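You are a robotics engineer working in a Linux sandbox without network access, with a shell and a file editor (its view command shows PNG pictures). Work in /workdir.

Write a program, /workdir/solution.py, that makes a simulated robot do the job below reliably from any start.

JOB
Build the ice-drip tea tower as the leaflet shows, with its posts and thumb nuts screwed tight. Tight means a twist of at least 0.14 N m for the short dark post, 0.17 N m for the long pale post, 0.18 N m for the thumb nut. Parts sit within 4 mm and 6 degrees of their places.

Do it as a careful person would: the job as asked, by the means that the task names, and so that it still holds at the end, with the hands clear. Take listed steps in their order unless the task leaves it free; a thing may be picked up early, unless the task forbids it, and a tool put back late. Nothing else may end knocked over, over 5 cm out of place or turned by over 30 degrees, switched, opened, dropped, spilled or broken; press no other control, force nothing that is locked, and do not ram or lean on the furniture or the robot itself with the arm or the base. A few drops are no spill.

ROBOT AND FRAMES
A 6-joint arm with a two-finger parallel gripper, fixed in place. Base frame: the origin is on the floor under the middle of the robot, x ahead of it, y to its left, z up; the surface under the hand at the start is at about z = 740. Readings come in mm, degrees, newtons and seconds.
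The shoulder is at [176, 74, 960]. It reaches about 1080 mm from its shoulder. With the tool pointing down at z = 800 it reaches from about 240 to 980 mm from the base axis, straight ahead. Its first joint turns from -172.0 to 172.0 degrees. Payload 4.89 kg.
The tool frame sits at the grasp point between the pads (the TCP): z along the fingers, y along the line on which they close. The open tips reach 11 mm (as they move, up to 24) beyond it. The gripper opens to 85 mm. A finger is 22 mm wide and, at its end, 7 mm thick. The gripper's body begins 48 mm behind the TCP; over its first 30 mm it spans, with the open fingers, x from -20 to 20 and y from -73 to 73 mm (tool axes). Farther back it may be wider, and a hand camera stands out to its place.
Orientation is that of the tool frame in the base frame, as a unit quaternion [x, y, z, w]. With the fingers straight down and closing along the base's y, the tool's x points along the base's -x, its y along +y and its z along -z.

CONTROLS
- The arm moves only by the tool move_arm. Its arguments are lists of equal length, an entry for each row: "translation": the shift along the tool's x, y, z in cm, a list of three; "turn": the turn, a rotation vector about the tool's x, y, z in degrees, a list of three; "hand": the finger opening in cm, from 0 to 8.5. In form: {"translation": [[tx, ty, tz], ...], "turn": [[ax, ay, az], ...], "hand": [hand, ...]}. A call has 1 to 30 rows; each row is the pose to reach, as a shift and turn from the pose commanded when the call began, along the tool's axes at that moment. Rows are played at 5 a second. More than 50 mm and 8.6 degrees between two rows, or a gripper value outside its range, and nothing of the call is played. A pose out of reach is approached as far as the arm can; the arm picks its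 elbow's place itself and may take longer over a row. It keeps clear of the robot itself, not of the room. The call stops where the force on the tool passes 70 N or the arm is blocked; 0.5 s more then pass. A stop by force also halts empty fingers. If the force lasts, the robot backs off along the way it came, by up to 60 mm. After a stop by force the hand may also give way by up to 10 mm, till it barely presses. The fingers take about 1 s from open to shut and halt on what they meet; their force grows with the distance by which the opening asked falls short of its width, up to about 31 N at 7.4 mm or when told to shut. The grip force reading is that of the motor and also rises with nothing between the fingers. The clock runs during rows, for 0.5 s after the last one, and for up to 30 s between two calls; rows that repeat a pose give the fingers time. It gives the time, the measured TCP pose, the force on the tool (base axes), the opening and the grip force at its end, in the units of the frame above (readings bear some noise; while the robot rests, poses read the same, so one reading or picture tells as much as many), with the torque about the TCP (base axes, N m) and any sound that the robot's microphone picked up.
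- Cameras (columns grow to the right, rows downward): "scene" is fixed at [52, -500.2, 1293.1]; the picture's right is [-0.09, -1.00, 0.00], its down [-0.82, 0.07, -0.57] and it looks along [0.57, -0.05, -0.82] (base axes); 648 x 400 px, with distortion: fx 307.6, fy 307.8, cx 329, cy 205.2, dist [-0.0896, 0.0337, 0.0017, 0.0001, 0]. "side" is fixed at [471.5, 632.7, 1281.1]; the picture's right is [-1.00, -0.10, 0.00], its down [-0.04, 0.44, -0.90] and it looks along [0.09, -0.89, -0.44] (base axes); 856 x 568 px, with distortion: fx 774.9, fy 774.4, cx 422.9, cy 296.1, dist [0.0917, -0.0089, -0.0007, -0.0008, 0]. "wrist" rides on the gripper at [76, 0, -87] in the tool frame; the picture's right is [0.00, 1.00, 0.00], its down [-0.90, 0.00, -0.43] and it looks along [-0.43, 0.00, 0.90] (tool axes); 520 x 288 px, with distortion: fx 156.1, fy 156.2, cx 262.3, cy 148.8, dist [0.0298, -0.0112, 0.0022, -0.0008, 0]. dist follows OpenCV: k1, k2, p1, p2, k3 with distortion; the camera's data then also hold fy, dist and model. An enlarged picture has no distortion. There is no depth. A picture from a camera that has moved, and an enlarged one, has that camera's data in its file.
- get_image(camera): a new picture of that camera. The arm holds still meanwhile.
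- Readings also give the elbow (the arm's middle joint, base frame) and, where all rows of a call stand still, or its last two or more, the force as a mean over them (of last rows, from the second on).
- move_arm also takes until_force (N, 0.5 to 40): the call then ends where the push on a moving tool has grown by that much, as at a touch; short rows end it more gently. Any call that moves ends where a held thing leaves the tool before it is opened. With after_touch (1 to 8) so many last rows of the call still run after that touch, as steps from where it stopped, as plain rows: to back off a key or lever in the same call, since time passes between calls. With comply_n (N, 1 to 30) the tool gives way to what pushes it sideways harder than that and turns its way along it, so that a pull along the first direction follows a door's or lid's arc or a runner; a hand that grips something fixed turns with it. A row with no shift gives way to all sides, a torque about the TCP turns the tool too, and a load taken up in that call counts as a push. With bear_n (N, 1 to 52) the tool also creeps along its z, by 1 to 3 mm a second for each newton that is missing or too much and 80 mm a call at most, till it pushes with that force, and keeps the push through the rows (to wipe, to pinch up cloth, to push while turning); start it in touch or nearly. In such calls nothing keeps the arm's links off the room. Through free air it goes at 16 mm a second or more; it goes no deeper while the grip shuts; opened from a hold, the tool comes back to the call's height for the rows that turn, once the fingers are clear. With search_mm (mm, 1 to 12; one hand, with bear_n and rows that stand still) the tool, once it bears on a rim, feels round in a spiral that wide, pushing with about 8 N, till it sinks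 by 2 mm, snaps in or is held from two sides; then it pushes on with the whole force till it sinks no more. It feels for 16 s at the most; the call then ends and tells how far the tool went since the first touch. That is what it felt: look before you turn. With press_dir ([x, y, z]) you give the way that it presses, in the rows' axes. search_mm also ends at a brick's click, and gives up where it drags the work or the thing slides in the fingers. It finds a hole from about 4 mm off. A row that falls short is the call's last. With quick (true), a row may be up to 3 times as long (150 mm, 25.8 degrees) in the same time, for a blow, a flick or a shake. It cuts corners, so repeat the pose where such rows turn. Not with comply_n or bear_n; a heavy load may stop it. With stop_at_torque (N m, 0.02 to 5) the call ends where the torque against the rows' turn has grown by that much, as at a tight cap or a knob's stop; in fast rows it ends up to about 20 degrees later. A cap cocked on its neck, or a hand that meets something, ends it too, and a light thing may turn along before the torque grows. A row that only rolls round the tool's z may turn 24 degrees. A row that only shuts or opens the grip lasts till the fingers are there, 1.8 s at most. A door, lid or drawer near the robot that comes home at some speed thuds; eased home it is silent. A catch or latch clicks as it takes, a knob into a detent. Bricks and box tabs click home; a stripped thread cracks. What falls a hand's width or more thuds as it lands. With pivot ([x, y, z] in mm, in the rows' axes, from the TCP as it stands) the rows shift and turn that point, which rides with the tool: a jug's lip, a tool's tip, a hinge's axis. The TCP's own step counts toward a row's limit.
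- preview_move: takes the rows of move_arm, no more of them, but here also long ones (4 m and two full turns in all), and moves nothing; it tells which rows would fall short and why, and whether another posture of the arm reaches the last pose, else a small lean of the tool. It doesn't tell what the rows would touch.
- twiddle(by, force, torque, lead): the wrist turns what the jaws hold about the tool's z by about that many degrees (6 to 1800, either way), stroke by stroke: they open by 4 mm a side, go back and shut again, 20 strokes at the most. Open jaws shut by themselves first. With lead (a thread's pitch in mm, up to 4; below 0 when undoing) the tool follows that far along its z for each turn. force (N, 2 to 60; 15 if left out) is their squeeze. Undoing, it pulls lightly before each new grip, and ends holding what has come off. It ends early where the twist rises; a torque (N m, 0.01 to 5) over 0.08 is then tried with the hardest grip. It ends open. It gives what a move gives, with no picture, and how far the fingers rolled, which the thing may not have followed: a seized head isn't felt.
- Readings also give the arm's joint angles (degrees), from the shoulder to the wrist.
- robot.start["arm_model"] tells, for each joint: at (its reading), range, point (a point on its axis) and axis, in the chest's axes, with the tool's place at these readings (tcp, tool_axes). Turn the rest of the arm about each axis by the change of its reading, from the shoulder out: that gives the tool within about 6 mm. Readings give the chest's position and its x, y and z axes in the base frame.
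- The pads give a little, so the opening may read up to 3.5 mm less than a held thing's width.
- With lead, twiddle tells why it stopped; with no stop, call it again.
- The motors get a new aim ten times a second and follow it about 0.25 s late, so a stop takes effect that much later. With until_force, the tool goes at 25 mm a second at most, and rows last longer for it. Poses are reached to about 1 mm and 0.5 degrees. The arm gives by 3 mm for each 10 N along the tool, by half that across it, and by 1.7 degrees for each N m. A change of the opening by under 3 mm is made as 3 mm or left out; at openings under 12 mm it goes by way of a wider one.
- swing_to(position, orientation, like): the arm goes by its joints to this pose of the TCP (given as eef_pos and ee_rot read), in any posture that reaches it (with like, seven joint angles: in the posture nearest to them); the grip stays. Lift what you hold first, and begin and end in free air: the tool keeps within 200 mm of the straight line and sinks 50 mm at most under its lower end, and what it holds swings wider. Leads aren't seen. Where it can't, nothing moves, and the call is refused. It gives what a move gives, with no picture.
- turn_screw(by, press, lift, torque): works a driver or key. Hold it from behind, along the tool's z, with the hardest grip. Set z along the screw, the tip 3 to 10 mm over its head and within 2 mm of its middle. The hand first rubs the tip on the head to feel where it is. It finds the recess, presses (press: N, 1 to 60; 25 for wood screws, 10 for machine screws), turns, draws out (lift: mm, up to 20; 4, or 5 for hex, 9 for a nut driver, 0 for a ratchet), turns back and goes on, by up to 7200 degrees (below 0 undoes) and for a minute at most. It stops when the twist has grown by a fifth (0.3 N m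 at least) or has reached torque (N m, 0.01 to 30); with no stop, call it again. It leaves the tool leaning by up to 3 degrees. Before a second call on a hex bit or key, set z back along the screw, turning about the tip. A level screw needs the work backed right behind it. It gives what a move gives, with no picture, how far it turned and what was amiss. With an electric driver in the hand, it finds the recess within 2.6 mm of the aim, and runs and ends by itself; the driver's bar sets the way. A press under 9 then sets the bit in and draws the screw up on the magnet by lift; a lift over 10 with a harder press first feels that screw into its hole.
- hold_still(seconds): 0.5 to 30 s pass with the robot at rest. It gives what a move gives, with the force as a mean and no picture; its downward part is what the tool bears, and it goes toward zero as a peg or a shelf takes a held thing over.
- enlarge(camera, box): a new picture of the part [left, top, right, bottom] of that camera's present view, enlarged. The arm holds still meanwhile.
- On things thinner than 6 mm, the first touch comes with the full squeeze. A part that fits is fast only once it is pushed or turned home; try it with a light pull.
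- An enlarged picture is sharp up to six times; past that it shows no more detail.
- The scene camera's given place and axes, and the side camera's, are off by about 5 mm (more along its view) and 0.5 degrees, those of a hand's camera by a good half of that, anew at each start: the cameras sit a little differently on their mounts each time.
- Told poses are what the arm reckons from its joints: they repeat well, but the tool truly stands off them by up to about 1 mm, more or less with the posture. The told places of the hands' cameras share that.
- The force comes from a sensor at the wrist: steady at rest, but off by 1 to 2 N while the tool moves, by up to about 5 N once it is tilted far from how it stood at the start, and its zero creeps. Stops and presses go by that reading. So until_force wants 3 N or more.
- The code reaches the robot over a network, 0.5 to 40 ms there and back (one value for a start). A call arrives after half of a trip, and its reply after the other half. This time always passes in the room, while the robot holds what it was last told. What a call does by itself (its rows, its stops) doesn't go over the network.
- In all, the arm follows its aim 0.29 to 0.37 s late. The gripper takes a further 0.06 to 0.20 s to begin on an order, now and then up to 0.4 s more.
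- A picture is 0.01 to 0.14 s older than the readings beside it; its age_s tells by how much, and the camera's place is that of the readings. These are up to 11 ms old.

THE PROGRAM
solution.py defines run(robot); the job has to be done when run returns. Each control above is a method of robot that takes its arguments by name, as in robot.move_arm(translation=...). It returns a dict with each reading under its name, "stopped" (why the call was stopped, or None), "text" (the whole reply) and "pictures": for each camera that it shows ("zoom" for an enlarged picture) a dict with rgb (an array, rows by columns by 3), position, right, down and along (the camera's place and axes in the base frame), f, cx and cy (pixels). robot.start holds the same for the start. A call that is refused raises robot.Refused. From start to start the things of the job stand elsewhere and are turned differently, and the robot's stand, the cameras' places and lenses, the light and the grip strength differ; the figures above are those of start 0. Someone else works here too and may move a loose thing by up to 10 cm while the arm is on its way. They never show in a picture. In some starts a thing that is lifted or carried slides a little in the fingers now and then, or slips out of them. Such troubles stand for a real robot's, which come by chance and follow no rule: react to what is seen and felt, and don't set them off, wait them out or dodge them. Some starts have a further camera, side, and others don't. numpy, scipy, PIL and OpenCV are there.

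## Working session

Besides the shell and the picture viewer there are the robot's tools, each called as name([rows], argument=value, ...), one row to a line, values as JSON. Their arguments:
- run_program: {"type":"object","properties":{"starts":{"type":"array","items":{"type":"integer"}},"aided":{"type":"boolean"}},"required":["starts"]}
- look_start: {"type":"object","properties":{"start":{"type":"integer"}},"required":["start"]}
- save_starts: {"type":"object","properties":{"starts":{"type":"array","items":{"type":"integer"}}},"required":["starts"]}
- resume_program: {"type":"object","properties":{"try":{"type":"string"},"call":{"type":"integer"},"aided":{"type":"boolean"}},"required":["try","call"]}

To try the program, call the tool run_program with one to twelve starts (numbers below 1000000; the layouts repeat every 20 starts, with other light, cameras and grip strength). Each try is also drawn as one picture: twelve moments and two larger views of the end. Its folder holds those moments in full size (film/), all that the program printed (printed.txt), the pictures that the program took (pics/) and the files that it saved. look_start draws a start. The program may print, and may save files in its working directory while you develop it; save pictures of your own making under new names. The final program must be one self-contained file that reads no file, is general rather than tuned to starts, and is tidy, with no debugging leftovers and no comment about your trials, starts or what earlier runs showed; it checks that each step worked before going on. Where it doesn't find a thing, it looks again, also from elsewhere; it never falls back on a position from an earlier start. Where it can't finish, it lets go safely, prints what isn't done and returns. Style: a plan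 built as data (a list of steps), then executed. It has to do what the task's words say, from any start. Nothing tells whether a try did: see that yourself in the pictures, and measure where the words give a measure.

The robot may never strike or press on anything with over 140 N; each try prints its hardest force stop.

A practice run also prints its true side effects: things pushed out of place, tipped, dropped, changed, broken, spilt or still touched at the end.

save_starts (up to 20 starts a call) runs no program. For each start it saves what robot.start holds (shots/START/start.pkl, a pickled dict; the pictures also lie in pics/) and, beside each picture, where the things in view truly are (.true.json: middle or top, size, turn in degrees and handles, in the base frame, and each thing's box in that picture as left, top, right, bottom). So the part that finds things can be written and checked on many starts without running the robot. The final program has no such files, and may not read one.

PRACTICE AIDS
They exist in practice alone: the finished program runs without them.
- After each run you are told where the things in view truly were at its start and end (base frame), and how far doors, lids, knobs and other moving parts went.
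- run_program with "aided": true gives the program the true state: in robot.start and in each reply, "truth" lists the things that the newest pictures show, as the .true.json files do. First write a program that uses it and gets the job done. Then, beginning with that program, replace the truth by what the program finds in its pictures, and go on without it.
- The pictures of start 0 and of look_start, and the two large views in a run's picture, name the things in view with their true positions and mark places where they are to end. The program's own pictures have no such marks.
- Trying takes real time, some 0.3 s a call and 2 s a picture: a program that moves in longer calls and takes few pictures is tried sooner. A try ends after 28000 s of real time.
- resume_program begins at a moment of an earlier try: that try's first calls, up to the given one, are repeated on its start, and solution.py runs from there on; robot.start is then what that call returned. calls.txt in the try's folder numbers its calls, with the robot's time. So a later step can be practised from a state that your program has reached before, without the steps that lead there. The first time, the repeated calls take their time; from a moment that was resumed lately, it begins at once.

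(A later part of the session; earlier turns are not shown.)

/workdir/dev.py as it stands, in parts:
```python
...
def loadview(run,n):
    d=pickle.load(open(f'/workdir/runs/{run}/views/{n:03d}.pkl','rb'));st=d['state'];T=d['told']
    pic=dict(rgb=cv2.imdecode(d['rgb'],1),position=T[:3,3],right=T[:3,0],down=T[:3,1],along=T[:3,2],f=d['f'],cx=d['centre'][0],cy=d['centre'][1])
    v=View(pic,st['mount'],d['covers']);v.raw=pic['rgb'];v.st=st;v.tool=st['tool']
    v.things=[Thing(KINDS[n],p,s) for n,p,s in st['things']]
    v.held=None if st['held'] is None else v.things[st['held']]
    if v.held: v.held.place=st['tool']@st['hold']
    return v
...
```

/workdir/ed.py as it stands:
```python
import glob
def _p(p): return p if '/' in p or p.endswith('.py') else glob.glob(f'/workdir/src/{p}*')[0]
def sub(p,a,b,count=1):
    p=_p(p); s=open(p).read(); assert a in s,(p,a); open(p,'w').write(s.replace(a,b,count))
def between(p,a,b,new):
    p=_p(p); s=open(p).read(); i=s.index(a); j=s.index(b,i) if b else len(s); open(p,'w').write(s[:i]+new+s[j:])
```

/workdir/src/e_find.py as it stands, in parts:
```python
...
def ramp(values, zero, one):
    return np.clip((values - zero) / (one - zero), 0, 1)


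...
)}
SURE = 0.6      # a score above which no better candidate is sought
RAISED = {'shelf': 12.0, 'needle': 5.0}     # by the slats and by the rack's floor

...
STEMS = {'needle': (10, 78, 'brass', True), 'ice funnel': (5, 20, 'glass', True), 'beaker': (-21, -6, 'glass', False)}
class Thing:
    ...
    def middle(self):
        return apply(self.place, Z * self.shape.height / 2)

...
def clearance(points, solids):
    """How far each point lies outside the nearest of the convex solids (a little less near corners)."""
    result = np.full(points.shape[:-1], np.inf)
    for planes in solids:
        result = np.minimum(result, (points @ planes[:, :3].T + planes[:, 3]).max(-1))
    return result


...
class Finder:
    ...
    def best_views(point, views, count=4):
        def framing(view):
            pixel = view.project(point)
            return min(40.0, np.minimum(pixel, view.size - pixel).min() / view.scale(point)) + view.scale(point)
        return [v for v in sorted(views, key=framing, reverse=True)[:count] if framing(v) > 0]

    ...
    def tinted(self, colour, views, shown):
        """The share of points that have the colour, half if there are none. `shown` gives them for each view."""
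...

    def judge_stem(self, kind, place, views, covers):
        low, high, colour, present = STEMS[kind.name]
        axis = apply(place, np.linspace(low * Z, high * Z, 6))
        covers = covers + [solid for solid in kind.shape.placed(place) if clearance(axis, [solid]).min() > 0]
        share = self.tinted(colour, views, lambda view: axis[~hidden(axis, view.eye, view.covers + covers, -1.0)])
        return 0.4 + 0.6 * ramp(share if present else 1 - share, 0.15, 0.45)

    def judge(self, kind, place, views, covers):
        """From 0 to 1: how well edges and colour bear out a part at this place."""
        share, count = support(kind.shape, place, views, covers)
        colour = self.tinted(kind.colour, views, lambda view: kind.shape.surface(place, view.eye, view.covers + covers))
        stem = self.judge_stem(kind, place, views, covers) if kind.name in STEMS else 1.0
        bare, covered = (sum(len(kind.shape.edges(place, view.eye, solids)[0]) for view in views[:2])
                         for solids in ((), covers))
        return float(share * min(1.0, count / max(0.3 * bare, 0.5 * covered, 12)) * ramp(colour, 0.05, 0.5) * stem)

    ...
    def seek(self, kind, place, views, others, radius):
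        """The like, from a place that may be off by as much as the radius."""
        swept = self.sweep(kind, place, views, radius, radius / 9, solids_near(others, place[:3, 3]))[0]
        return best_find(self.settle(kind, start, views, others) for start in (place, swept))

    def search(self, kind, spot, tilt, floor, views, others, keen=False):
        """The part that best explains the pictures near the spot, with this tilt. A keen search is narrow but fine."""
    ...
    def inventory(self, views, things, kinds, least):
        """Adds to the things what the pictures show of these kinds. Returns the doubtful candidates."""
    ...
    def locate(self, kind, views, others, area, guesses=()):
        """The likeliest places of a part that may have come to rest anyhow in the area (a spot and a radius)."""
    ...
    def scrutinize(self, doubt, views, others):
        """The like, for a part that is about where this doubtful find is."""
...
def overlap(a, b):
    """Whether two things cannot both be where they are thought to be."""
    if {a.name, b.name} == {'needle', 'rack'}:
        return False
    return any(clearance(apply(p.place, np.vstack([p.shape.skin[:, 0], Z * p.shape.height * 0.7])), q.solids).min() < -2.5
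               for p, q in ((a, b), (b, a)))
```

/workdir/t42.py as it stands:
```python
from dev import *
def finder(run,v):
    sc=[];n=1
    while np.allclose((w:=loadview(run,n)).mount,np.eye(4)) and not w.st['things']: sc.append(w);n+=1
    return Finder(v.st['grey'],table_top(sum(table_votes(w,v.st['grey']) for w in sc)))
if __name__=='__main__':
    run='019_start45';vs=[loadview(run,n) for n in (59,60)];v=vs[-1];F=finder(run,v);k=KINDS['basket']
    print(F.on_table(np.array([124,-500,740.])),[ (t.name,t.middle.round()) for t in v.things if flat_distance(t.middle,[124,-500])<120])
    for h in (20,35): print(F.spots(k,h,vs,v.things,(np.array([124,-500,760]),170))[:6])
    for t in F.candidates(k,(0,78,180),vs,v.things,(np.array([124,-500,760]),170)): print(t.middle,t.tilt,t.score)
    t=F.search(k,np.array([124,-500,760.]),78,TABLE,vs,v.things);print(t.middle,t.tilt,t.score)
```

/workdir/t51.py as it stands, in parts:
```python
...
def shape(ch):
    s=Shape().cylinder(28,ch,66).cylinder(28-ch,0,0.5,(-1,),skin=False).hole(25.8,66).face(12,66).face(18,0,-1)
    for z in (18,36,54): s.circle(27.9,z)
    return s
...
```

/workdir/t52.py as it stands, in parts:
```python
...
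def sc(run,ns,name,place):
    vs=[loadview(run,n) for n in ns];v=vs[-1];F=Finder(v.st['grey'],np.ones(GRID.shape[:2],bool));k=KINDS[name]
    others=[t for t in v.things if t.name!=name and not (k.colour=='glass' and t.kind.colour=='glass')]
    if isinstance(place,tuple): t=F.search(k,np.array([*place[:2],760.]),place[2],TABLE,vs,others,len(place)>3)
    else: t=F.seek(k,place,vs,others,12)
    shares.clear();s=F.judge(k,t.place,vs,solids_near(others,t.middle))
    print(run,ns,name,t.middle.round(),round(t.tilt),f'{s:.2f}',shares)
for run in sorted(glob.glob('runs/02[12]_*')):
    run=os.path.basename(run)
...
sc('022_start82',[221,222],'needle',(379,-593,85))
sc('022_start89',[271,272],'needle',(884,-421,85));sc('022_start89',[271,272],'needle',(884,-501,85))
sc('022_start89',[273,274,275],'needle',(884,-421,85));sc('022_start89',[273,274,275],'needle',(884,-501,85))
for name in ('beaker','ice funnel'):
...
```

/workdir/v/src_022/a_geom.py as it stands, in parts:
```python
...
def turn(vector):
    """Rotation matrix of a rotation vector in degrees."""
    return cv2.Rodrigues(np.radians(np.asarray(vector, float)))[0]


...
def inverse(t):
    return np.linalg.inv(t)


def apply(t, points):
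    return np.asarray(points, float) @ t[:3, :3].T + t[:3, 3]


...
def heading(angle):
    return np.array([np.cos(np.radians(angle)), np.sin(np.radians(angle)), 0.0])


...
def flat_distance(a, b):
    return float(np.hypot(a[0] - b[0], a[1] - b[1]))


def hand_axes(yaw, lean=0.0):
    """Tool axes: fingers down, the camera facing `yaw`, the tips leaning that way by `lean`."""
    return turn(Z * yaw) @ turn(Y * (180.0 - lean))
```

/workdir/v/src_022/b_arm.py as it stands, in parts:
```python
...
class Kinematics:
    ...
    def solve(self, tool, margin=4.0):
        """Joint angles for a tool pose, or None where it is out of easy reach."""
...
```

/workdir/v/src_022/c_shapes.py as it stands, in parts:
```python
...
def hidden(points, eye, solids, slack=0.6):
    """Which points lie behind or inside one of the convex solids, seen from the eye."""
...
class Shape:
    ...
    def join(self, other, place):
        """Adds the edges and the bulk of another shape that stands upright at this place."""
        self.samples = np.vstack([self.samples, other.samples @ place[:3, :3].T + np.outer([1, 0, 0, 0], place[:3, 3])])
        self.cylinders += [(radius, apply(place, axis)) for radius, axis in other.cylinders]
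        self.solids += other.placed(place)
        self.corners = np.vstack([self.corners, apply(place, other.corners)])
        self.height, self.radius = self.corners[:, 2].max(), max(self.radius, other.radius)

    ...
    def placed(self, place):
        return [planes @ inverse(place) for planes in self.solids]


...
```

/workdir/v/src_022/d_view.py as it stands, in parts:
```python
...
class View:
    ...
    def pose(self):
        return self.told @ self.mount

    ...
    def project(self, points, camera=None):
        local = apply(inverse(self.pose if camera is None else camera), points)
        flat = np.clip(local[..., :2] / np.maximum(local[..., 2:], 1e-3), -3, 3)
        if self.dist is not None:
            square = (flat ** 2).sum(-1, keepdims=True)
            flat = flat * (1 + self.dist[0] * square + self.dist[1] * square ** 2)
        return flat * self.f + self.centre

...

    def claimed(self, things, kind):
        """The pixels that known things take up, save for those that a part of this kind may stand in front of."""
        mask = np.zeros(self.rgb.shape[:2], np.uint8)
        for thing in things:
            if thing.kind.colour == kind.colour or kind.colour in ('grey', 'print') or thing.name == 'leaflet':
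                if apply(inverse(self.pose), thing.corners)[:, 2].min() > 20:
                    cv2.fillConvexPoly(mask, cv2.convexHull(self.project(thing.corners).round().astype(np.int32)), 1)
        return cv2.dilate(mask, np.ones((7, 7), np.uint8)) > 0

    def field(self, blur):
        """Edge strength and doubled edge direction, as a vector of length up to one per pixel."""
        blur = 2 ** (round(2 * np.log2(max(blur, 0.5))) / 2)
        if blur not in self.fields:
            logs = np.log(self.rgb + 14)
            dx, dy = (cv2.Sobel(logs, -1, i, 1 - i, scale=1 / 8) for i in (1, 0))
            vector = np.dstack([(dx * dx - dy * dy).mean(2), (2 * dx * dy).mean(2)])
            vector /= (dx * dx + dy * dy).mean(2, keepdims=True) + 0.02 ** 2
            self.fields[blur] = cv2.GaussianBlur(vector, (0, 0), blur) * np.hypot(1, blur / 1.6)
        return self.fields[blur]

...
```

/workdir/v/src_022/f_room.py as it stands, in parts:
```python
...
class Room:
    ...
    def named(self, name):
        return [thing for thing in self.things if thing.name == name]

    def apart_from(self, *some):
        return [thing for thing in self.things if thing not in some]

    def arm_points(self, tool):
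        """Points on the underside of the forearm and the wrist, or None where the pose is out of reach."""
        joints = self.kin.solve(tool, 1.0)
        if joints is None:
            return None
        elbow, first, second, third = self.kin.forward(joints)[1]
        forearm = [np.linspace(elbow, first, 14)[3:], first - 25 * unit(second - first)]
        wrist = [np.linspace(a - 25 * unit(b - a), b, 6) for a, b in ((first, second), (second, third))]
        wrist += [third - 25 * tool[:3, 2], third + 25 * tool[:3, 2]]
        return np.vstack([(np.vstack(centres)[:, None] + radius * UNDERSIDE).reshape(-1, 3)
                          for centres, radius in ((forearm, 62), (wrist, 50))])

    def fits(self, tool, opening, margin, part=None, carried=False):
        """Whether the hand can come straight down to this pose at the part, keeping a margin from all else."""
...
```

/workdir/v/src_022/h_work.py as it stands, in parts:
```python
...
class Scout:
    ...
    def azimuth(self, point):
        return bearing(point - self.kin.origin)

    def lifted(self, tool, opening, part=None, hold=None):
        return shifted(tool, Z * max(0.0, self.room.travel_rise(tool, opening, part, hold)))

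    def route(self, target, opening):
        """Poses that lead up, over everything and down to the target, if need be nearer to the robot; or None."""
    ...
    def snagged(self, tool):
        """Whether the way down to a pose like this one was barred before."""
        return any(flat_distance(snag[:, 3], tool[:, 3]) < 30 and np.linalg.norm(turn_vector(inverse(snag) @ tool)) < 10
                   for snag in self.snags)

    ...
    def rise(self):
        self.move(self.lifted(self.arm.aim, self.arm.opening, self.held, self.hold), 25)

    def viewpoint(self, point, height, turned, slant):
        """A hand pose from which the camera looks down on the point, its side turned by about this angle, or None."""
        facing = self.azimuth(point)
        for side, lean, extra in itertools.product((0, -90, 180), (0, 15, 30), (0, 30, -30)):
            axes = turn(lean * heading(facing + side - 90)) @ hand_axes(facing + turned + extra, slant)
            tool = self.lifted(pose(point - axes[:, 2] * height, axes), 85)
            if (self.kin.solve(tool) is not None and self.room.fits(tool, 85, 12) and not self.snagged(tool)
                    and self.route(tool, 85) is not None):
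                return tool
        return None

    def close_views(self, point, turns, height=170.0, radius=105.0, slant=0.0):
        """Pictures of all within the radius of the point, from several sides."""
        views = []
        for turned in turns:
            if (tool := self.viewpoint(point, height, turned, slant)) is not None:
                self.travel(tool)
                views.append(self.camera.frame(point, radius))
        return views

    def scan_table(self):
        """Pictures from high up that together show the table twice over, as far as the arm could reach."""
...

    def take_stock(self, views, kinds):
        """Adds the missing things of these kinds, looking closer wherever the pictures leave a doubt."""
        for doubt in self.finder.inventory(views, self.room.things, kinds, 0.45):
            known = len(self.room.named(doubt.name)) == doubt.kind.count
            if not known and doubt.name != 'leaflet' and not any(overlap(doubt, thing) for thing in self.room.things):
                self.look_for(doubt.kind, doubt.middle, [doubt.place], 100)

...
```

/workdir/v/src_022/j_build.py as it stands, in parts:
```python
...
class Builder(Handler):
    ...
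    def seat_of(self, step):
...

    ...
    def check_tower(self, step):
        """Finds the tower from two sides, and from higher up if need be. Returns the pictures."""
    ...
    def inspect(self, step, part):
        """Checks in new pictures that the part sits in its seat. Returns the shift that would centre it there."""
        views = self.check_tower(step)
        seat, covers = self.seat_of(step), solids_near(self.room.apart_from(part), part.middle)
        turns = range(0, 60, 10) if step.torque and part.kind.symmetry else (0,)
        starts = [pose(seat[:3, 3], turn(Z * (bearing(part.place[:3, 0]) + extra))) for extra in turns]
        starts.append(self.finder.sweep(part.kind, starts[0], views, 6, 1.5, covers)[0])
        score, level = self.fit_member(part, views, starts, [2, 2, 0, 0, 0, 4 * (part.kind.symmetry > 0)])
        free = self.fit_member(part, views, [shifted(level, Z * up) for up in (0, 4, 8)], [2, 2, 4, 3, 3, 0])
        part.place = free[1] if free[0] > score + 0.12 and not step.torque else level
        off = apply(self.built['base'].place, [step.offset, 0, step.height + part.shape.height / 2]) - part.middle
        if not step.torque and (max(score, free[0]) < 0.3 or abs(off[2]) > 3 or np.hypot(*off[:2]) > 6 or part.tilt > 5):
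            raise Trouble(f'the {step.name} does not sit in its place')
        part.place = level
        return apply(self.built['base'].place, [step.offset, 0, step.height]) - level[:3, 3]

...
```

```bash
cd /workdir && grep -h "locate closer" runs/022_*/log.txt | grep TRUE | sed -E 's/^\[[^]]*\] +locate closer //; s/\(view([0-9]+)[^)]*\)/\1/; s/>,<.*>\)/>)/' | grep -v "leaf funnel \[ 28" | cut -c1-140; python3 - <<'E'
from ed import *
between('e_find','    def judge_stem(self','    def judge(self','''    def judge_stem(self, kind, place, views, covers):
        """How well the pictures bear out that the part has its stem, or has none, where that shows beside its body."""
        low, high, colour, present = STEMS[kind.name]
        axis = apply(place, np.linspace(low * Z, high * Z, 6))
        body = [solid for solid in kind.shape.placed(place) if clearance(axis, [solid]).min() > 0]
        share = self.tinted(colour, views, lambda view: axis[
            ~hidden(axis, view.eye, view.covers + covers, -1.0) & ~hidden(2 * axis - view.eye, view.eye, body, -3.0)])
        return 0.4 + 0.6 * ramp(share if present else 1 - share, 0.15, 0.45)

''')
s=open('t52.py').read()
s=s.replace("sc('022_start89',[271,272],'needle',(884,-421,85));sc('022_start89',[271,272],'needle',(884,-501,85))\nsc('022_start89',[273,274,275],'needle',(884,-421,85));sc('022_start89',[273,274,275],'needle',(884,-501,85))",
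"p=[t for t in loadview('022_start89',276).things if t.name=='needle'][0].place\nsc('022_start89',[271,272],'needle',p);sc('022_start89',[273,274,275],'needle',p)").replace("glob.glob('runs/02[12]_*')","glob.glob('runs/022_*82')")
open('t52.py','w').write(s)
E
python3 t52.py
```

```text
23 (<ice funnel [ 353.  -825.5  787. ] tilt0 s0.62>) TRUE d[ 1.   0.5 -1. ] tilt0
112 (<basket [ 171.8 -850.2  758.7] tilt180 s0.70>) TRUE d[ 1.2  0.2 -0.7] tilt180
121 (<basket [ 701.3 -399.9  762.5] tilt78 s0.69>) TRUE d[ 0.7  0.9 -0.5] tilt79
419 (<needle [ 526.2 -517.2  800.4] tilt0 s0.68>) TRUE d[ 0.8  1.2 -9.4] tilt180
23 (<ice funnel [ 429.2 -695.7  786. ] tilt0 s0.50>) TRUE d[-0.2  1.7  0. ] tilt0
20 (<ice funnel [ 418.7 -898.4  786. ] tilt0 s0.59>) TRUE d[ 0.3 -0.6  0. ] tilt0
123 (<shelf [ 711.5 -245.3  754.8] tilt6 s0.81>) TRUE d[0.5 0.3 0.2] tilt6
20 (<ice funnel [ 560.9 -728.3  786. ] tilt0 s0.62>) TRUE d[0.1 0.3 0. ] tilt0
201 (<ice funnel [ 558.5 -730.   786. ] tilt0 s0.64>) TRUE d[ 0.5  0.  -0. ] tilt0
211 (<ice funnel [ 543.9 -648.1  786. ] tilt0 s0.59>) TRUE d[0.1 0.1 0. ] tilt0
56 (<beaker [ 551.  -411.3  768. ] tilt90 s0.60>) TRUE d[-1.   0.3  0. ] tilt90
65 (<beaker [ 461.2 -379.5  768. ] tilt90 s0.57>) TRUE d[-0.2  0.5 -1. ] tilt90
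140 (<basket [ 321.9 -455.6  762.5] tilt78 s0.72>) TRUE d[-0.9 -0.4 -0.5] tilt78
273 (<needle [ 883.9 -461.5  747.1] tilt84 s0.59>) TRUE d[ 0.1  0.5 -0.1] tilt85
280 (<needle [ 884.4 -461.3  746.7] tilt85 s0.65>) TRUE d[-0.4  0.3  0.3] tilt85
287 (<needle [ 884.2 -461.5  747.1] tilt85 s0.59>) TRUE d[-0.2  0.5 -0.1] tilt85
294 (<needle [ 884.  -461.3  747.1] tilt84 s0.64>) TRUE d[ 0.   0.3 -0.1] tilt85
63 (<beaker [ 461.5 -105.7  768. ] tilt90 s0.56>) TRUE d[-0.5 -0.3  0. ] tilt90
022_start82 [216] needle [ 297. -725.  796.] 1 0.70 [0.96, 0.75]
022_start82 [246, 247] needle [ 526. -517.  791.] 180 0.69 [0.5, 0.83]
022_start82 [221, 222] needle [ 527. -517.  791.] 180 0.57 [0.94, 0.5]
022_start82 [221, 222] needle [ 368. -606.  747.] 85 0.35 [0.8, 0.5]
022_start89 [271, 272] needle [ 884. -462.  747.] 84 0.51 [0.96, 0.94]
022_start89 [273, 274, 275] needle [ 884. -461.  747.] 84 0.59 [0.95, 0.96]
022_start88 [67, 68, 69] beaker [ 676. -644.  768.] 90 0.40 [0.92, 0.43]
022_start88 [65, 66] beaker [ 681. -653.  768.] 90 0.22 [0.91, 0.94]
022_start88 [49, 50, 51] beaker [ 600. -528.  768.] 90 0.64 [0.85, 0.06]
021_start76 [18, 19] beaker [ 524. -824.  768.] 90 0.34 [0.94, 0.5]
021_start70 [57, 58, 59] beaker [ 439. -261.  768.] 90 0.53 [0.88, 0.03]
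019_start60 [74] beaker [ 261. -418.  773.] 180 0.60 [0.97, 0.5]
022_start88 [67, 68, 69] ice funnel [ 675. -641.  768.] 90 0.66 [0.86, 0.95]
022_start88 [65, 66] ice funnel [ 675. -641.  768.] 90 0.58 [0.9, 0.94]
022_start88 [49, 50, 51] ice funnel [ 602. -531.  768.] 90 0.40 [0.85, 0.37]
021_start76 [18, 19] ice funnel [ 513. -806.  768.] 90 0.52 [0.97, 0.93]
021_start70 [57, 58, 59] ice funnel [ 440. -263.  768.] 90 0.38 [0.88, 0.56]
019_start60 [74] ice funnel [ 261. -417.  786.] 180 0.59 [0.97, 0.5]
```

```bash
cd /workdir && python3 - <<'E'
from ed import *
between('h_work','    def viewpoint(self','    def close_views(self','''    def viewpoint(self, point, height, turned, slant):
        """A hand pose from which the camera looks down on the point, its side turned by about this angle, or None."""
        facing = self.azimuth(point)
        screens = [solid for thing in self.room.things if clearance(point, thing.solids) > 30 for solid in thing.solids]
        leans = [np.zeros(3)] + [size * heading(facing + side) for side in (-90, 180, 90, 0) for size in (15, 30)]
        for solids, lean, extra in itertools.product((screens, ()), leans, (0, 30, -30)):
            axes = turn(lean) @ hand_axes(facing + turned + extra, slant)
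            tool = self.lifted(pose(point - axes[:, 2] * height, axes), 85)
            if (self.kin.solve(tool) is not None and not self.snagged(tool)
                    and not hidden(point[None], (tool @ self.camera.on_tool)[:3, 3], solids, -8.0)[0]
                    and self.room.fits(tool, 85, 12) and self.route(tool, 85) is not None):
                return tool
        return None

''')
between('h_work','    def take_stock(self',None,'''    def adopt(self, finds, least):
        """Adds to the things those finds that score so much, that are missing and that have room, the best first."""
        for find in sorted(finds, key=lambda find: -find.score):
            if find.score > least and self.room.lacks(find.kind) and not self.room.taken(find):
                self.room.things.append(find)

    def look_for(self, kind, spot, guesses, radius):
        """Looks for a missing part around the spot, and closer at what may be it. Returns what it has found."""
        views, finds = self.close_views(spot, (-50, 50), 130 + 0.6 * radius, radius), []
        for find in self.finder.locate(kind, views, self.room.things, (spot, radius), guesses):
            if not any(other.score > LIKELY + 0.08 for other in finds):
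                closer = self.close_views(find.middle, (-110, 0, 110), 130, 50 + kind.shape.radius, 20)
                finds += self.finder.scrutinize(find, closer if len(closer) > 1 else closer + views, self.room.things)[:1]
        self.adopt(finds, LIKELY)
        return finds

    def take_stock(self, views, kinds, finds=()):
        """Adds the missing things of these kinds, looking closer wherever the pictures leave a doubt."""
        finds = list(finds)
        for doubt in self.finder.inventory(views, self.room.things, kinds, LIKELY):
            if doubt.name != 'leaflet' and self.room.lacks(doubt.kind) and not self.room.taken(doubt):
                finds += self.look_for(doubt.kind, doubt.middle, [doubt.place], 100)
        self.adopt(finds, 0.3)

    def find_again(self, part, guesses=()):
        """Looks for a part that is not where it was: nearby first, then all over the table."""
        self.rise()
        self.room.things[:] = self.room.apart_from(part)
        finds = self.look_for(part.kind, part.middle, [part.place, *guesses], 170)
        if not any(find in self.room.things for find in finds):
            self.take_stock(self.scan_table(), [part.kind], finds)

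    def recheck(self, things):
        """Looks whether these things are still in their places, and finds those again that are not."""
        views, gone = self.scan_table(), []
        for thing in things:
            others = self.room.apart_from(thing)
            bulk = [solid for other in others for solid in other.solids]
            showing = [view for view in self.finder.best_views(thing.middle, views, 6)
                       if not hidden(thing.middle[None] + Z * thing.shape.height / 2, view.eye, bulk)[0]]
            if showing:
                found = self.finder.seek(thing.kind, thing.place, showing[:3], others, 12)
                thing.place = found.place if found.score > 0.3 else thing.place
                gone += [thing] * (found.score <= 0.3)
        self.room.things[:] = self.room.apart_from(*gone)
        for thing in sorted(gone, key=lambda thing: -thing.shape.radius):
            self.find_again(thing)
''')
sub('f_room','''    def arm_points(self''','''    def lacks(self, kind):
        return len(self.named(kind.name)) < kind.count

    def taken(self, find):
        """Whether a known thing is where this find would be."""
        return any(overlap(find, thing) for thing in self.things)

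    def arm_points(self''')
sub('e_find',"""SURE = 0.6      # a score above which no better candidate is sought
""","""LIKELY = 0.45   # a score above which a find is believed
SURE = 0.6      # a score above which no better candidate is sought
""")
sub('j_build',"""        self.check_tower(step)
        if self.part in self.room.things:
            near = flat_distance(self.part.middle, self.seat_of(step)[:3, 3]) < 40
""","""        self.check_tower(step)
        if self.part in self.room.things:
            self.room.things.remove(self.part)
            self.recheck([thing for thing in self.room.apart_from(*self.built.values()) if thing.name != 'leaflet'])
            near = flat_distance(self.part.middle, self.seat_of(step)[:3, 3]) < 40
""")
between('d_view','    def claimed(self','    def field(self','''    def claimed(self, things, kind):
        """The pixels taken up by the hand, and by those known things that could pass for a part of this kind."""
        if 'hand' not in self.fields:
            rays = (np.stack(np.meshgrid(*(np.arange(0, size, 4) for size in self.size)), -1) - self.centre) / self.f
            ends = apply(self.pose, 200 * np.dstack([rays, np.ones(rays.shape[:2])]))
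            hand = hidden(ends.reshape(-1, 3), self.eye, self.covers, -2.0).reshape(rays.shape[:2])
            self.fields['hand'] = cv2.resize(hand.astype(np.uint8), self.rgb.shape[1::-1])
        mask = self.fields['hand'].copy()
        for thing in things:
            alike = kind.colour in (thing.kind.colour, 'grey', 'print') or thing.name == 'leaflet'
            if alike or kind.colour == 'black' and thing.name != 'rack':
                if apply(inverse(self.pose), thing.corners)[:, 2].min() > 20:
                    cv2.fillConvexPoly(mask, cv2.convexHull(self.project(thing.corners).round().astype(np.int32)), 1)
        return cv2.dilate(mask, np.ones((7, 7), np.uint8)) > 0

''')
E
cat > t53.py <<'E'
# offline: the recheck's scores on recorded scans
from t42 import *
import re
from multiprocessing import Pool
def jobs(run):
    out=[];a=None
    L=open(f'runs/{run}/log.txt').read().split('\n')
    for i,l in enumerate(L):
        if '> scan_table' in l: a=int(re.search(r' p(\d+)\]',l)[1])
        if '< scan_table' in l and a: out.append((run,list(range(a+1,int(re.search(r' p(\d+)\]',l)[1])+1))))
    return out[:1]
def one(a):
    run,ns=a;views=[loadview(run,n) for n in ns];v=views[-1];F=finder(run,v);out=[];t0=time.process_time()
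    built=[v.things[i] for i in v.st['built'].values()]
    truth=[t for w in views for t in w.st['truth']]
    for thing in v.things:
        if thing in built or thing.name=='leaflet': continue
        others=[t for t in v.things if t is not thing];bulk=[s for o in others for s in o.solids]
        showing=[w for w in F.best_views(thing.middle,views,6) if not hidden(thing.middle[None]+Z*thing.shape.height/2,w.eye,bulk)[0]]
        if not showing: out.append(f'{thing.name}:unseen');continue
        f=F.seek(thing.kind,thing.place,showing[:3],others,12)
        d=[np.linalg.norm(t['centre']-f.middle) for t in truth if t['name'].endswith(thing.name)]
        out.append(f"{thing.name}:{f.score:.2f}/{len(showing)} m{np.linalg.norm(f.middle-thing.middle):.0f} e{min(d,default=-1):.0f}")
    return f'{run} {ns[0]} {time.process_time()-t0:.0f}s '+', '.join(out)
if __name__=='__main__':
    J=[j for r in sys.argv[1:] for j in jobs(os.path.basename(r))]
    with Pool(2) as P:
        for t in P.imap(one,J): print(t,flush=True)
E
python3 t53.py runs/022_* runs/01[589]_*
```

```text
022_start80 103 1s rack:0.88/6 m0 e-1, shelf:0.87/6 m0 e1, ring:0.91/3 m0 e1, plate:0.91/3 m0 e1, lid:0.86/4 m6 e2, nut:0.94/3 m0 e1, nut:0.89/3 m0 e257, ice funnel:0.52/4 m0 e1, basket:0.73/5 m0 e1, needle:0.67/5 m0 e2
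022_start82 232 0s rack:0.86/6 m0 e-1
022_start88 52 2s rack:0.88/6 m1 e-1, shelf:0.86/4 m0 e1, shelf:0.86/6 m0 e1, ring:0.92/3 m0 e0, ring:0.92/4 m0 e0, plate:0.87/1 m0 e1, lid:0.90/3 m0 e1, pale post:0.68/5 m0 e151, pale post:0.73/3 m0 e1, nut:0.94/3 m0 e1, nut:0.89/3 m0 e618, ice funnel:0.08/5 m10 e107, basket:0.82/3 m0 e1, leaf funnel:0.85/4 m0 e1, needle:0.75/4 m1 e1
022_start89 225 0s rack:0.83/6 m0 e-1
022_start91 190 0s rack:0.86/4 m1 e-1, lid:0.84/4 m0 e1, needle:0.67/5 m1 e1multiprocessing.pool.RemoteTraceback: 
"""
Traceback (most recent call last):
  File "/workdir/t53.py", line 13, in one
    run,ns=a;views=[loadview(run,n) for n in ns];v=views[-1];F=finder(run,v);out=[];t0=time.process_time()
                                                               ~~~~~~^^^^^^^
  File "/workdir/t42.py", line 4, in finder
    while np.allclose((w:=loadview(run,n)).mount,np.eye(4)) and not w.st['things']: sc.append(w);n+=1
                          ~~~~~~~~^^^^^^^
  File "/workdir/dev.py", line 22, in loadview
    d=pickle.load(open(f'/workdir/runs/{run}/views/{n:03d}.pkl','rb'));st=d['state'];T=d['told']
                  ~~~~^^^^^^^^^^^^^^^^^^^^^^^^^^^^^^^^^^^^^^^^^^^^^^^
FileNotFoundError: [Errno 2] No such file or directory: '/workdir/runs/015_start45/views/028.pkl'
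"""

The above exception was the direct cause of the following exception:

Traceback (most recent call last):
  File "/workdir/t53.py", line 28, in <module>
    for t in P.imap(one,J): print(t,flush=True)
             ~~~~~~^^^^^^^
FileNotFoundError: [Errno 2] No such file or directory: '/workdir/runs/015_start45/views/028.pkl'
```

```bash
cd /workdir && ls && cat build.sh && wc -l src/*.py
```

```text
__pycache__
all5.sh
build.sh
dev.py
dev_extra.py
ed.py
exp_collect.py
inject.on
inject.py
lg.sh
meas.py
mont.py
pics
runs
sh.py
shots
solution.py
src
start0
t1.py
t10.py
t11.py
t12.py
t13.py
t14.py
t15.py
t16.py
t17.py
t18.py
t19.py
t2.py
t20.py
t21.py
t22.py
t23.py
t24.py
t25.py
t26.py
t27.py
t28.py
t3.py
t30.py
t31.py
t32.py
t33.py
t34.py
t35.py
t36.py
t37.py
t4.py
t40.py
t41.py
t42.py
t43.py
t44.py
t45.py
t46.py
t47.py
t48.py
t49.py
t5.py
t50.py
t51.py
t52.py
t53.py
t6.py
t7.py
t8.py
t9.py
tt.py
v
x1.py
x2.py
x3.py
x4.py
xb.sh
#!/bin/bash
# build.sh [final] | build.sh [STOP label] [RESUME file]
cd /workdir
if [ "$1" = final ]; then cat src/[a-y]_*.py > solution.py
else (cat src/[a-y]_*.py; echo; echo "STOP = '$1'; RESUME = '$2'"; sed -e "/^exec(open('.workdir.dev_extra/{r dev_extra.py" -e 'd}' src/z_dev.py) > solution.py; fi
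python3 -m py_compile solution.py && wc -l solution.py
    74 src/a_geom.py
   140 src/b_arm.py
   219 src/c_shapes.py
   203 src/d_view.py
   396 src/e_find.py
   117 src/f_room.py
    48 src/g_eyes.py
   197 src/h_work.py
   335 src/i_hand.py
   292 src/j_build.py
    97 src/z_dev.py
  2118 total
```

```bash
cd /workdir && cat src/i_hand.py
```

```text
# ----------------------------------------------------------------------------
# Choosing grasps
# ----------------------------------------------------------------------------

# How a part is taken: its width; the height on its axis at which the pads meet it when it stands, and how far the
# tips reach past that; whether that is on a flange, past which they must not reach; the like height when it lies on
# its side or upside down; how far the hand may lean while it puts the part in its place.
Grip = collections.namedtuple('Grip', 'width station depth on_flange fallen_station most_skew')
GRIPS = {
    'dark post': Grip(25, 60, 14, False, 50, 3),
    'pale post': Grip(25, 76, 14, False, 58, 3),
    'nut': Grip(28, 9, 6, False, 10, 3),
    'shelf': Grip(54, 5, 8.5, True, 5, 37),
    'beaker': Grip(56, 52, 10, False, 40, 25),
    'ice funnel': Grip(56, 78, 10, False, 62, 56),
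    'leaf funnel': Grip(48, 60, 9, False, 50, 56),
    'basket': Grip(49, 32, 2.7, True, 31, 14),
    'ring': Grip(42, 13.5, 3, True, 13.5, 14),
    'plate': Grip(44, 11.5, 2.5, True, 11.5, 14),
    'lid': Grip(56, 12, 3.5, True, 12, 14),
    'needle': Grip(20, 93, 7, True, 98, 56),
}
MARGINS = {15.0: 0, 9.0: 12, 5.0: 35, 2.5: 90}     # room around the hand, and what having so little of it costs
LEANS = (0, 12, -12, 24, -24, 36, -36, 45, -45, 54, -54)


def squared(hold, part):
    """The pose that a part takes between the shut pads: in their middle and square to them."""
    axis = unit(hold[:3, 2] * [1, 0, 1])
    spin = 30 if 'post' in part.name and not part.lying else 0
    return pose(hold[:3, 3] * [1, 0, 1], np.column_stack([np.cross(Y, axis), Y, axis]) @ turn(Z * spin))


class Grasp:
    """One way to take a part: the hand's yaw and lean, a shift along the part, and how much shallower it grips."""

    def __init__(self, part, yaw, lean, along=0.0, shallower=0.0):
        self.part, self.yaw, self.lean, self.along, self.shallower = part, yaw, lean, along, shallower
        grip = GRIPS[part.name]
        self.width, point, depth = grip.width, [along, 0, grip.station], grip.depth - shallower
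        if part.fallen:
            point, depth = [0, 0, grip.fallen_station + along], min(12, grip.fallen_station - 6) - shallower
            self.width *= 1.155 if 'post' in part.name else 1
        point, axes, tip = apply(part.place, point), hand_axes(yaw, lean), tip_reach(self.width)
        tool = pose(point - axes @ [-5 * np.sign(lean), 0, tip - depth], axes)
        floor = TABLE + 2.3
        if grip.on_flange and not part.fallen and abs(lean) <= grip.most_skew:
            floor = max(floor, point[2] - depth)
        self.tool = shifted(tool, Z * max(0.0, floor - apply(tool, [[-11, 0, tip], [11, 0, tip]])[:, 2].min()))
        self.hold = squared(inverse(self.tool) @ part.place, part)
        self.skew = angle_between(-axes[:, 2], part.place[:3, 2])
        self.opening = min(85.0, self.width + 20)
        self.cost = None

    def renewed(self):
        """The like grasp on the part as it is placed now."""
        yaw = min(grasp_yaws(self.part, self.yaw), key=lambda other: abs(wrap(other - self.yaw)))
        grasp = Grasp(self.part, yaw, self.lean, self.along, self.shallower)
        grasp.opening = self.opening
        return grasp


def grasp_yaws(part, start):
    """The hand's yaws with which the pads meet the part squarely."""
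    if part.name == 'shelf':
        return bearing(part.place[:3, 0]) + np.array([0, 180])
    if part.lying:
        return bearing(part.place[:3, 2]) + np.array([0, 180])
    if 'post' in part.name:
        return bearing(part.place[:3, 1]) + np.arange(0, 360, 60)
    return start + np.arange(0, 360, 15)


def spins(part, place):
    """The places that differ from this one only by a turn that makes no difference for the part."""
    stride = 180 if part.name == 'shelf' or abs(place[2, 2]) < 0.94 else 15
    return [place @ pose(rotation=turn(Z * angle)) for angle in range(0, 360, stride)]


def best_of(options, extra_cost):
    """The cheapest of these (cost, option) pairs once the dearer-to-find extra cost is added, and its cost."""
    best, least = None, np.inf
    for cost, option in sorted(options, key=lambda pair: pair[0]):
        if cost >= least:
            break
        cost += extra_cost(option)
        if cost < least:
            best, least = option, cost
    return best, least


class Planner(Scout):
    """Chooses grasps, and spots to stand a part on where it cannot go straight to its seat."""

    def room_cost(self, tool, opening, part, hold=None):
        """What the tightness of this pose costs; infinite where the hand cannot go there from above."""
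        if self.kin.solve(tool) is None:
            return np.inf
        for margin, cost in MARGINS.items():
            if self.room.fits(tool, opening, margin, part, hold is not None):
                lifted = self.lifted(tool, opening, part, inverse(tool) @ part.place if hold is None else hold)
                return np.inf if self.kin.solve(lifted, 1.0) is None else cost + 200 * self.snagged(tool)
        return np.inf

    def wrist_cost(self, tool):
        joints = self.kin.solve(tool)
        if joints is None:
            return np.inf
        return 0.04 * abs(joints[5]) + 0.3 * abs(joints[4] - 90) * (abs(joints[4] - 90) > 30)

    def placing(self, part, hold, place, width):
        """The best hand pose that puts the held part at the place, and its cost."""
        tools = [spun @ inverse(hold) for spun in spins(part, place)]
        return best_of([(self.wrist_cost(tool), tool) for tool in tools],
                       lambda tool: self.room_cost(tool, min(85, width + 12), part, hold))

    def grasps(self, part):
        """All ways to take the part, each with a first estimate of its cost."""
        variants = [(0, 0)]
        if part.name == 'shelf':
            variants += [(20, 0), (-20, 0), (44, 4.8), (-44, 4.8)]
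        elif part.lying and part.shape.height > 60:
            variants += [(4, 0), (-4, 0)] if part.name == 'needle' else [(12, 0), (-12, 0), (12, 7)]
        options = []
        for yaw, lean, variant in itertools.product(grasp_yaws(part, self.azimuth(part.middle)), LEANS, variants):
            grasp = Grasp(part, yaw, lean, *variant)
            options.append((self.wrist_cost(grasp.tool) + abs(lean) + 0.6 * abs(variant[0]) + 3 * variant[1], grasp))
        return options

    def grasp_cost(self, grasp):
        """What the tightness around the grasp costs. Narrows the opening where that helps."""
        if grasp.cost is None:
            grasp.cost = self.room_cost(grasp.tool, grasp.opening, grasp.part)
            narrow = min(85, grasp.width + 12)
            if grasp.cost > 8 and (cost := 8 + self.room_cost(grasp.tool, narrow, grasp.part)) < grasp.cost:
                grasp.cost, grasp.opening = cost, narrow
        return grasp.cost

    def carrying(self, options, place):
        """The best of these grasps for carrying the part to the place, and the cost of that."""
        def cost(grasp):
            here = self.grasp_cost(grasp)
            return here if here == np.inf else here + self.placing(grasp.part, grasp.hold, place, grasp.width)[1]
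        return best_of(options, cost)

    def direct_grasp(self, part, seat):
        """The best grasp with which the part can go straight to its seat, and its cost."""
        options = [(cost + grasp.skew, grasp) for cost, grasp in self.grasps(part)]
        return self.carrying([pair for pair in options if pair[1].skew <= GRIPS[part.name].most_skew], seat)

    @staticmethod
    def righting(options):
        """Those of the grasps with which the part can be stood upright, a steep hand costing extra."""
        return [(cost + grasp.skew + 2 * max(0, grasp.skew - 55), grasp) for cost, grasp in options if grasp.skew < 80]

    def free_spots(self, part, count=6):
        """Spots on the table with room around them and within easy reach, the best first."""
        inset = CELL * ndimage.distance_transform_edt(self.finder.cells)[::5, ::5]
        spots, inset = GRID[::5, ::5][inset > 56], inset[inset > 56]
        free = np.full(len(spots), np.inf)
        for thing in self.room.apart_from(part):
            height = 15 if thing.name == 'leaflet' else thing.middle[2] - TABLE
            free = np.minimum(free, clearance(spots + Z * height, thing.solids) - 0.2 * height)
        x, y, _ = (spots - self.kin.origin).T
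        cost = (0.1 * np.linalg.norm(spots - part.middle, axis=1) + 1.5 * np.maximum(0, 110 - free)
                + 0.5 * np.maximum(0, np.abs(np.hypot(x, y) - 600) - 130) + 0.4 * np.maximum(0, 150 - inset)
                + 3 * np.maximum(0, self.kin.limits[0, 0] + 30 - np.degrees(np.arctan2(y, x))))
        chosen = []
        for i in np.argsort(cost):
            if free[i] > part.shape.radius + 20 and all(flat_distance(spots[i], spot) > 90 for spot in chosen):
                chosen.append(spots[i])
            if len(chosen) == count:
                break
        return chosen

    def standing_places(self, part):
        if part.name == 'needle':
            return [rack.place @ pose([-93, 0, RAISED['needle']]) for rack in self.room.named('rack')]
        return [pose(spot, turn(Z * self.azimuth(spot))) for spot in self.free_spots(part)]

    def fallen_places(self, part):
        """Places at free spots for a fallen part. One that is upside down goes on its side, or topples on from there."""
        tilts = [part.tilt] if part.lying else [76 if GRIPS[part.name].on_flange else 90, 180]
        for tilt, spot, turned in itertools.product(tilts, self.free_spots(part), (180, 130, 230, 90, 270, 0)):
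            place = resting(part.kind, spot, self.azimuth(spot) + turned, tilt)
            if needed_rise(apply(place, part.shape.corners) + Z, self.room.apart_from(part), 15, 0) <= 0:
                yield place

    @staticmethod
    def supposing(part, place, question):
        """The question's answer if the part were at the place."""
        actual, part.place = part.place, place
        try:
            return question()
        finally:
            part.place = actual

    def next_move(self, part, seat):
        """The cost of getting the part to its seat, the grasp to use now, and the place to put it at on the way."""
        grasp, cost = self.direct_grasp(part, seat)
        best = cost, grasp, None
        options = self.grasps(part) if cost > 90 else []
        for rank, place in enumerate(self.standing_places(part) if options else ()):
            grasp, cost = self.carrying(self.righting(options), place)
            cost += 60 + 5 * rank
            if cost < best[0]:
                cost += self.supposing(part, place, lambda: self.direct_grasp(part, seat)[1])
                best = min(best, (cost, grasp, place), key=lambda move: move[0])
        for place in self.fallen_places(part) if part.fallen else ():
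            if best[0] < 260:
                break
            grasp, cost = self.carrying(options, place)
            if cost < np.inf:
                righting = self.supposing(part, place, lambda: best_of(self.righting(self.grasps(part)), self.grasp_cost))
                best = min(best, (cost + 120 + min(righting[1], 500), grasp, place), key=lambda move: move[0])
        return best


# ----------------------------------------------------------------------------
# Taking parts and putting them down
# ----------------------------------------------------------------------------

PINCH = pose(Z * 15)    # about where the pads bear on a part, in the tool frame


class Handler(Planner):
    """Takes parts, follows them in the fingers and sets them down."""

    def __init__(self, robot):
        super().__init__(robot)
        self.width = 0.0    # of the part in the fingers

    def confirm(self, part, margin):
        """Fits the loose part to a new picture; tells whether it is there."""
        view = self.camera.frame(part.corners, margin)
        others = self.room.apart_from(part)
        found = self.finder.seek(part.kind, part.place, [view], others, 12)
        share, count = support(part.shape, found.place, [view], solids_near(others, part.middle))
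        if found.score < 0.3 and (share < 0.55 or count < 30):
            return False
        part.place, part.score = found.place, found.score
        return True

    def take(self, grasp):
        """Takes the part. Returns False, with the hand still empty, where it is gone or something is in the way."""
        part = grasp.part
        self.travel(self.lifted(grasp.tool, grasp.opening), grasp.opening)
        lowest = apply(grasp.tool, hand_points(round(grasp.opening))[0])[:, 2].min()
        for above in (max(1.0, part.corners[:, 2].max() + 14 - lowest), 0.0):
            if not self.confirm(part, 20):
                return False
            grasp = grasp.renewed()
            if above:
                self.move(shifted(grasp.tool, Z * above), 25)
            elif self.arm.move(grasp.tool, step=5, until_force=5) or self.arm.tool[2, 3] > grasp.tool[2, 3] + 4:
                self.snags.append(grasp.tool)
                return False
        if not self.confirm(part, 10):
            return False
        grasp = grasp.renewed()
        if np.linalg.norm(grasp.tool[:3, 3] - self.arm.tool[:3, 3]) > 1.0:
            self.move(grasp.tool)
        self.arm.play([self.arm.aim], grasp.width - 9)
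        if not grasp.width - 5 < self.arm.opening < grasp.width + 2:
            raise Trouble(f'the fingers did not close on the {part.name} as they should')
        self.held, self.hold, self.width = part, squared(inverse(self.arm.tool) @ part.place, part), grasp.width
        return True

    def follow_load(self, view):
        """Fits the held part to the picture, where it may have slid or swung in the fingers. Tells whether it fits."""
        tool, part = self.arm.tool, self.held
        part.place, pinch = tool @ self.hold, tool @ PINCH
        covers = solids_near(self.room.apart_from(part), part.middle)
        usual = support(part.shape, part.place, [view], covers)[1]

        def fitted(change, slack=2.0):
            place = nudged(part.place, pinch, change)
            place = refine(part.shape, place, [view], [0.3, 0.3, slack, 0.7, slack / 2, 0], pinch, covers)
            change = inverse(pinch) @ place @ inverse(part.place) @ pinch
            doubt = np.abs(np.r_[change[:3, 3], turn_vector(change)]) @ [0.03, 0.03, 0.008, 0.008, 0.016, 0]
            share, count = support(part.shape, place, [view], covers)
            return share * min(1.0, count / (0.85 * usual + 1)) - doubt - 0.03 * (slack > 1), place

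        fits = [fitted(np.zeros(6), 0.4)] + [fitted([0, 0, 0, lean, 0, 0]) for lean in (-3, 3)]
        for slides, swings in ((range(-3, 10, 3), range(-8, 9, 4)), (range(-9, 16, 4), range(-18, 19, 6))):
            fits += [fitted([0, 0, slide, 0, swing, 0]) for slide in slides for swing in swings]
            score, place = max(fits, key=lambda fit: fit[0])
            if score > 0.42:
                break
        if score > 0.3:
            part.place, self.hold = place, inverse(tool) @ place
        return score > 0.3

    def watch_load(self, points=(), margin=15, strict=True):
        """Takes a picture of the held part and the points, and updates how the part is held."""
        if not self.arm.gripping:
            raise Trouble(f'the {self.held.name} slipped out of the fingers')
        view = self.camera.frame(np.vstack([apply(self.arm.tool @ self.hold, self.held.shape.corners), *points]), margin)
        if not self.follow_load(view) and strict:
            raise Trouble(f'the {self.held.name} does not sit in the fingers as it was taken')
        return view

    def lower(self, tool, entry):
        """Lowers the hand toward this pose till it bears, slowly where the part may meet something."""
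        aim, heights, height = self.arm.corrected(tool), [], self.arm.tool[2, 3] - tool[2, 3]
        while height > -8:
            height -= 1.2 if height < 10 or entry - 4 < height < entry + 6 else 4
            heights.append(height)
        self.arm.follow([shifted(aim, Z * h) for h in heights], until_force=4)

    def let_go(self):
        self.held.place = self.arm.tool @ self.hold
        for gap in (2, 12):
            self.arm.play([self.arm.aim], self.width + gap)
        self.held = self.hold = None

    def park(self, places):
        """Sets the held part down at the first of these places that the hand can get to."""
        part = self.held
        tools = (self.placing(part, self.hold, place, self.width)[0] for place in places)
        tool = next((tool for tool in tools if tool is not None), None)
        if tool is None:
            raise Trouble(f'there is no room to set the {part.name} down')
        place = tool @ self.hold
        entry = 27 if part.name == 'needle' and place[2, 2] > 0.9 else 0
        self.travel(shifted(tool, Z * (entry + 25)))
        self.watch_load(strict=False)
        tool = place @ inverse(self.hold)
        self.move(shifted(tool, Z * (entry + 12)))
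        self.lower(tool, entry)
        self.let_go()
        self.rise()
        part.place = place
```

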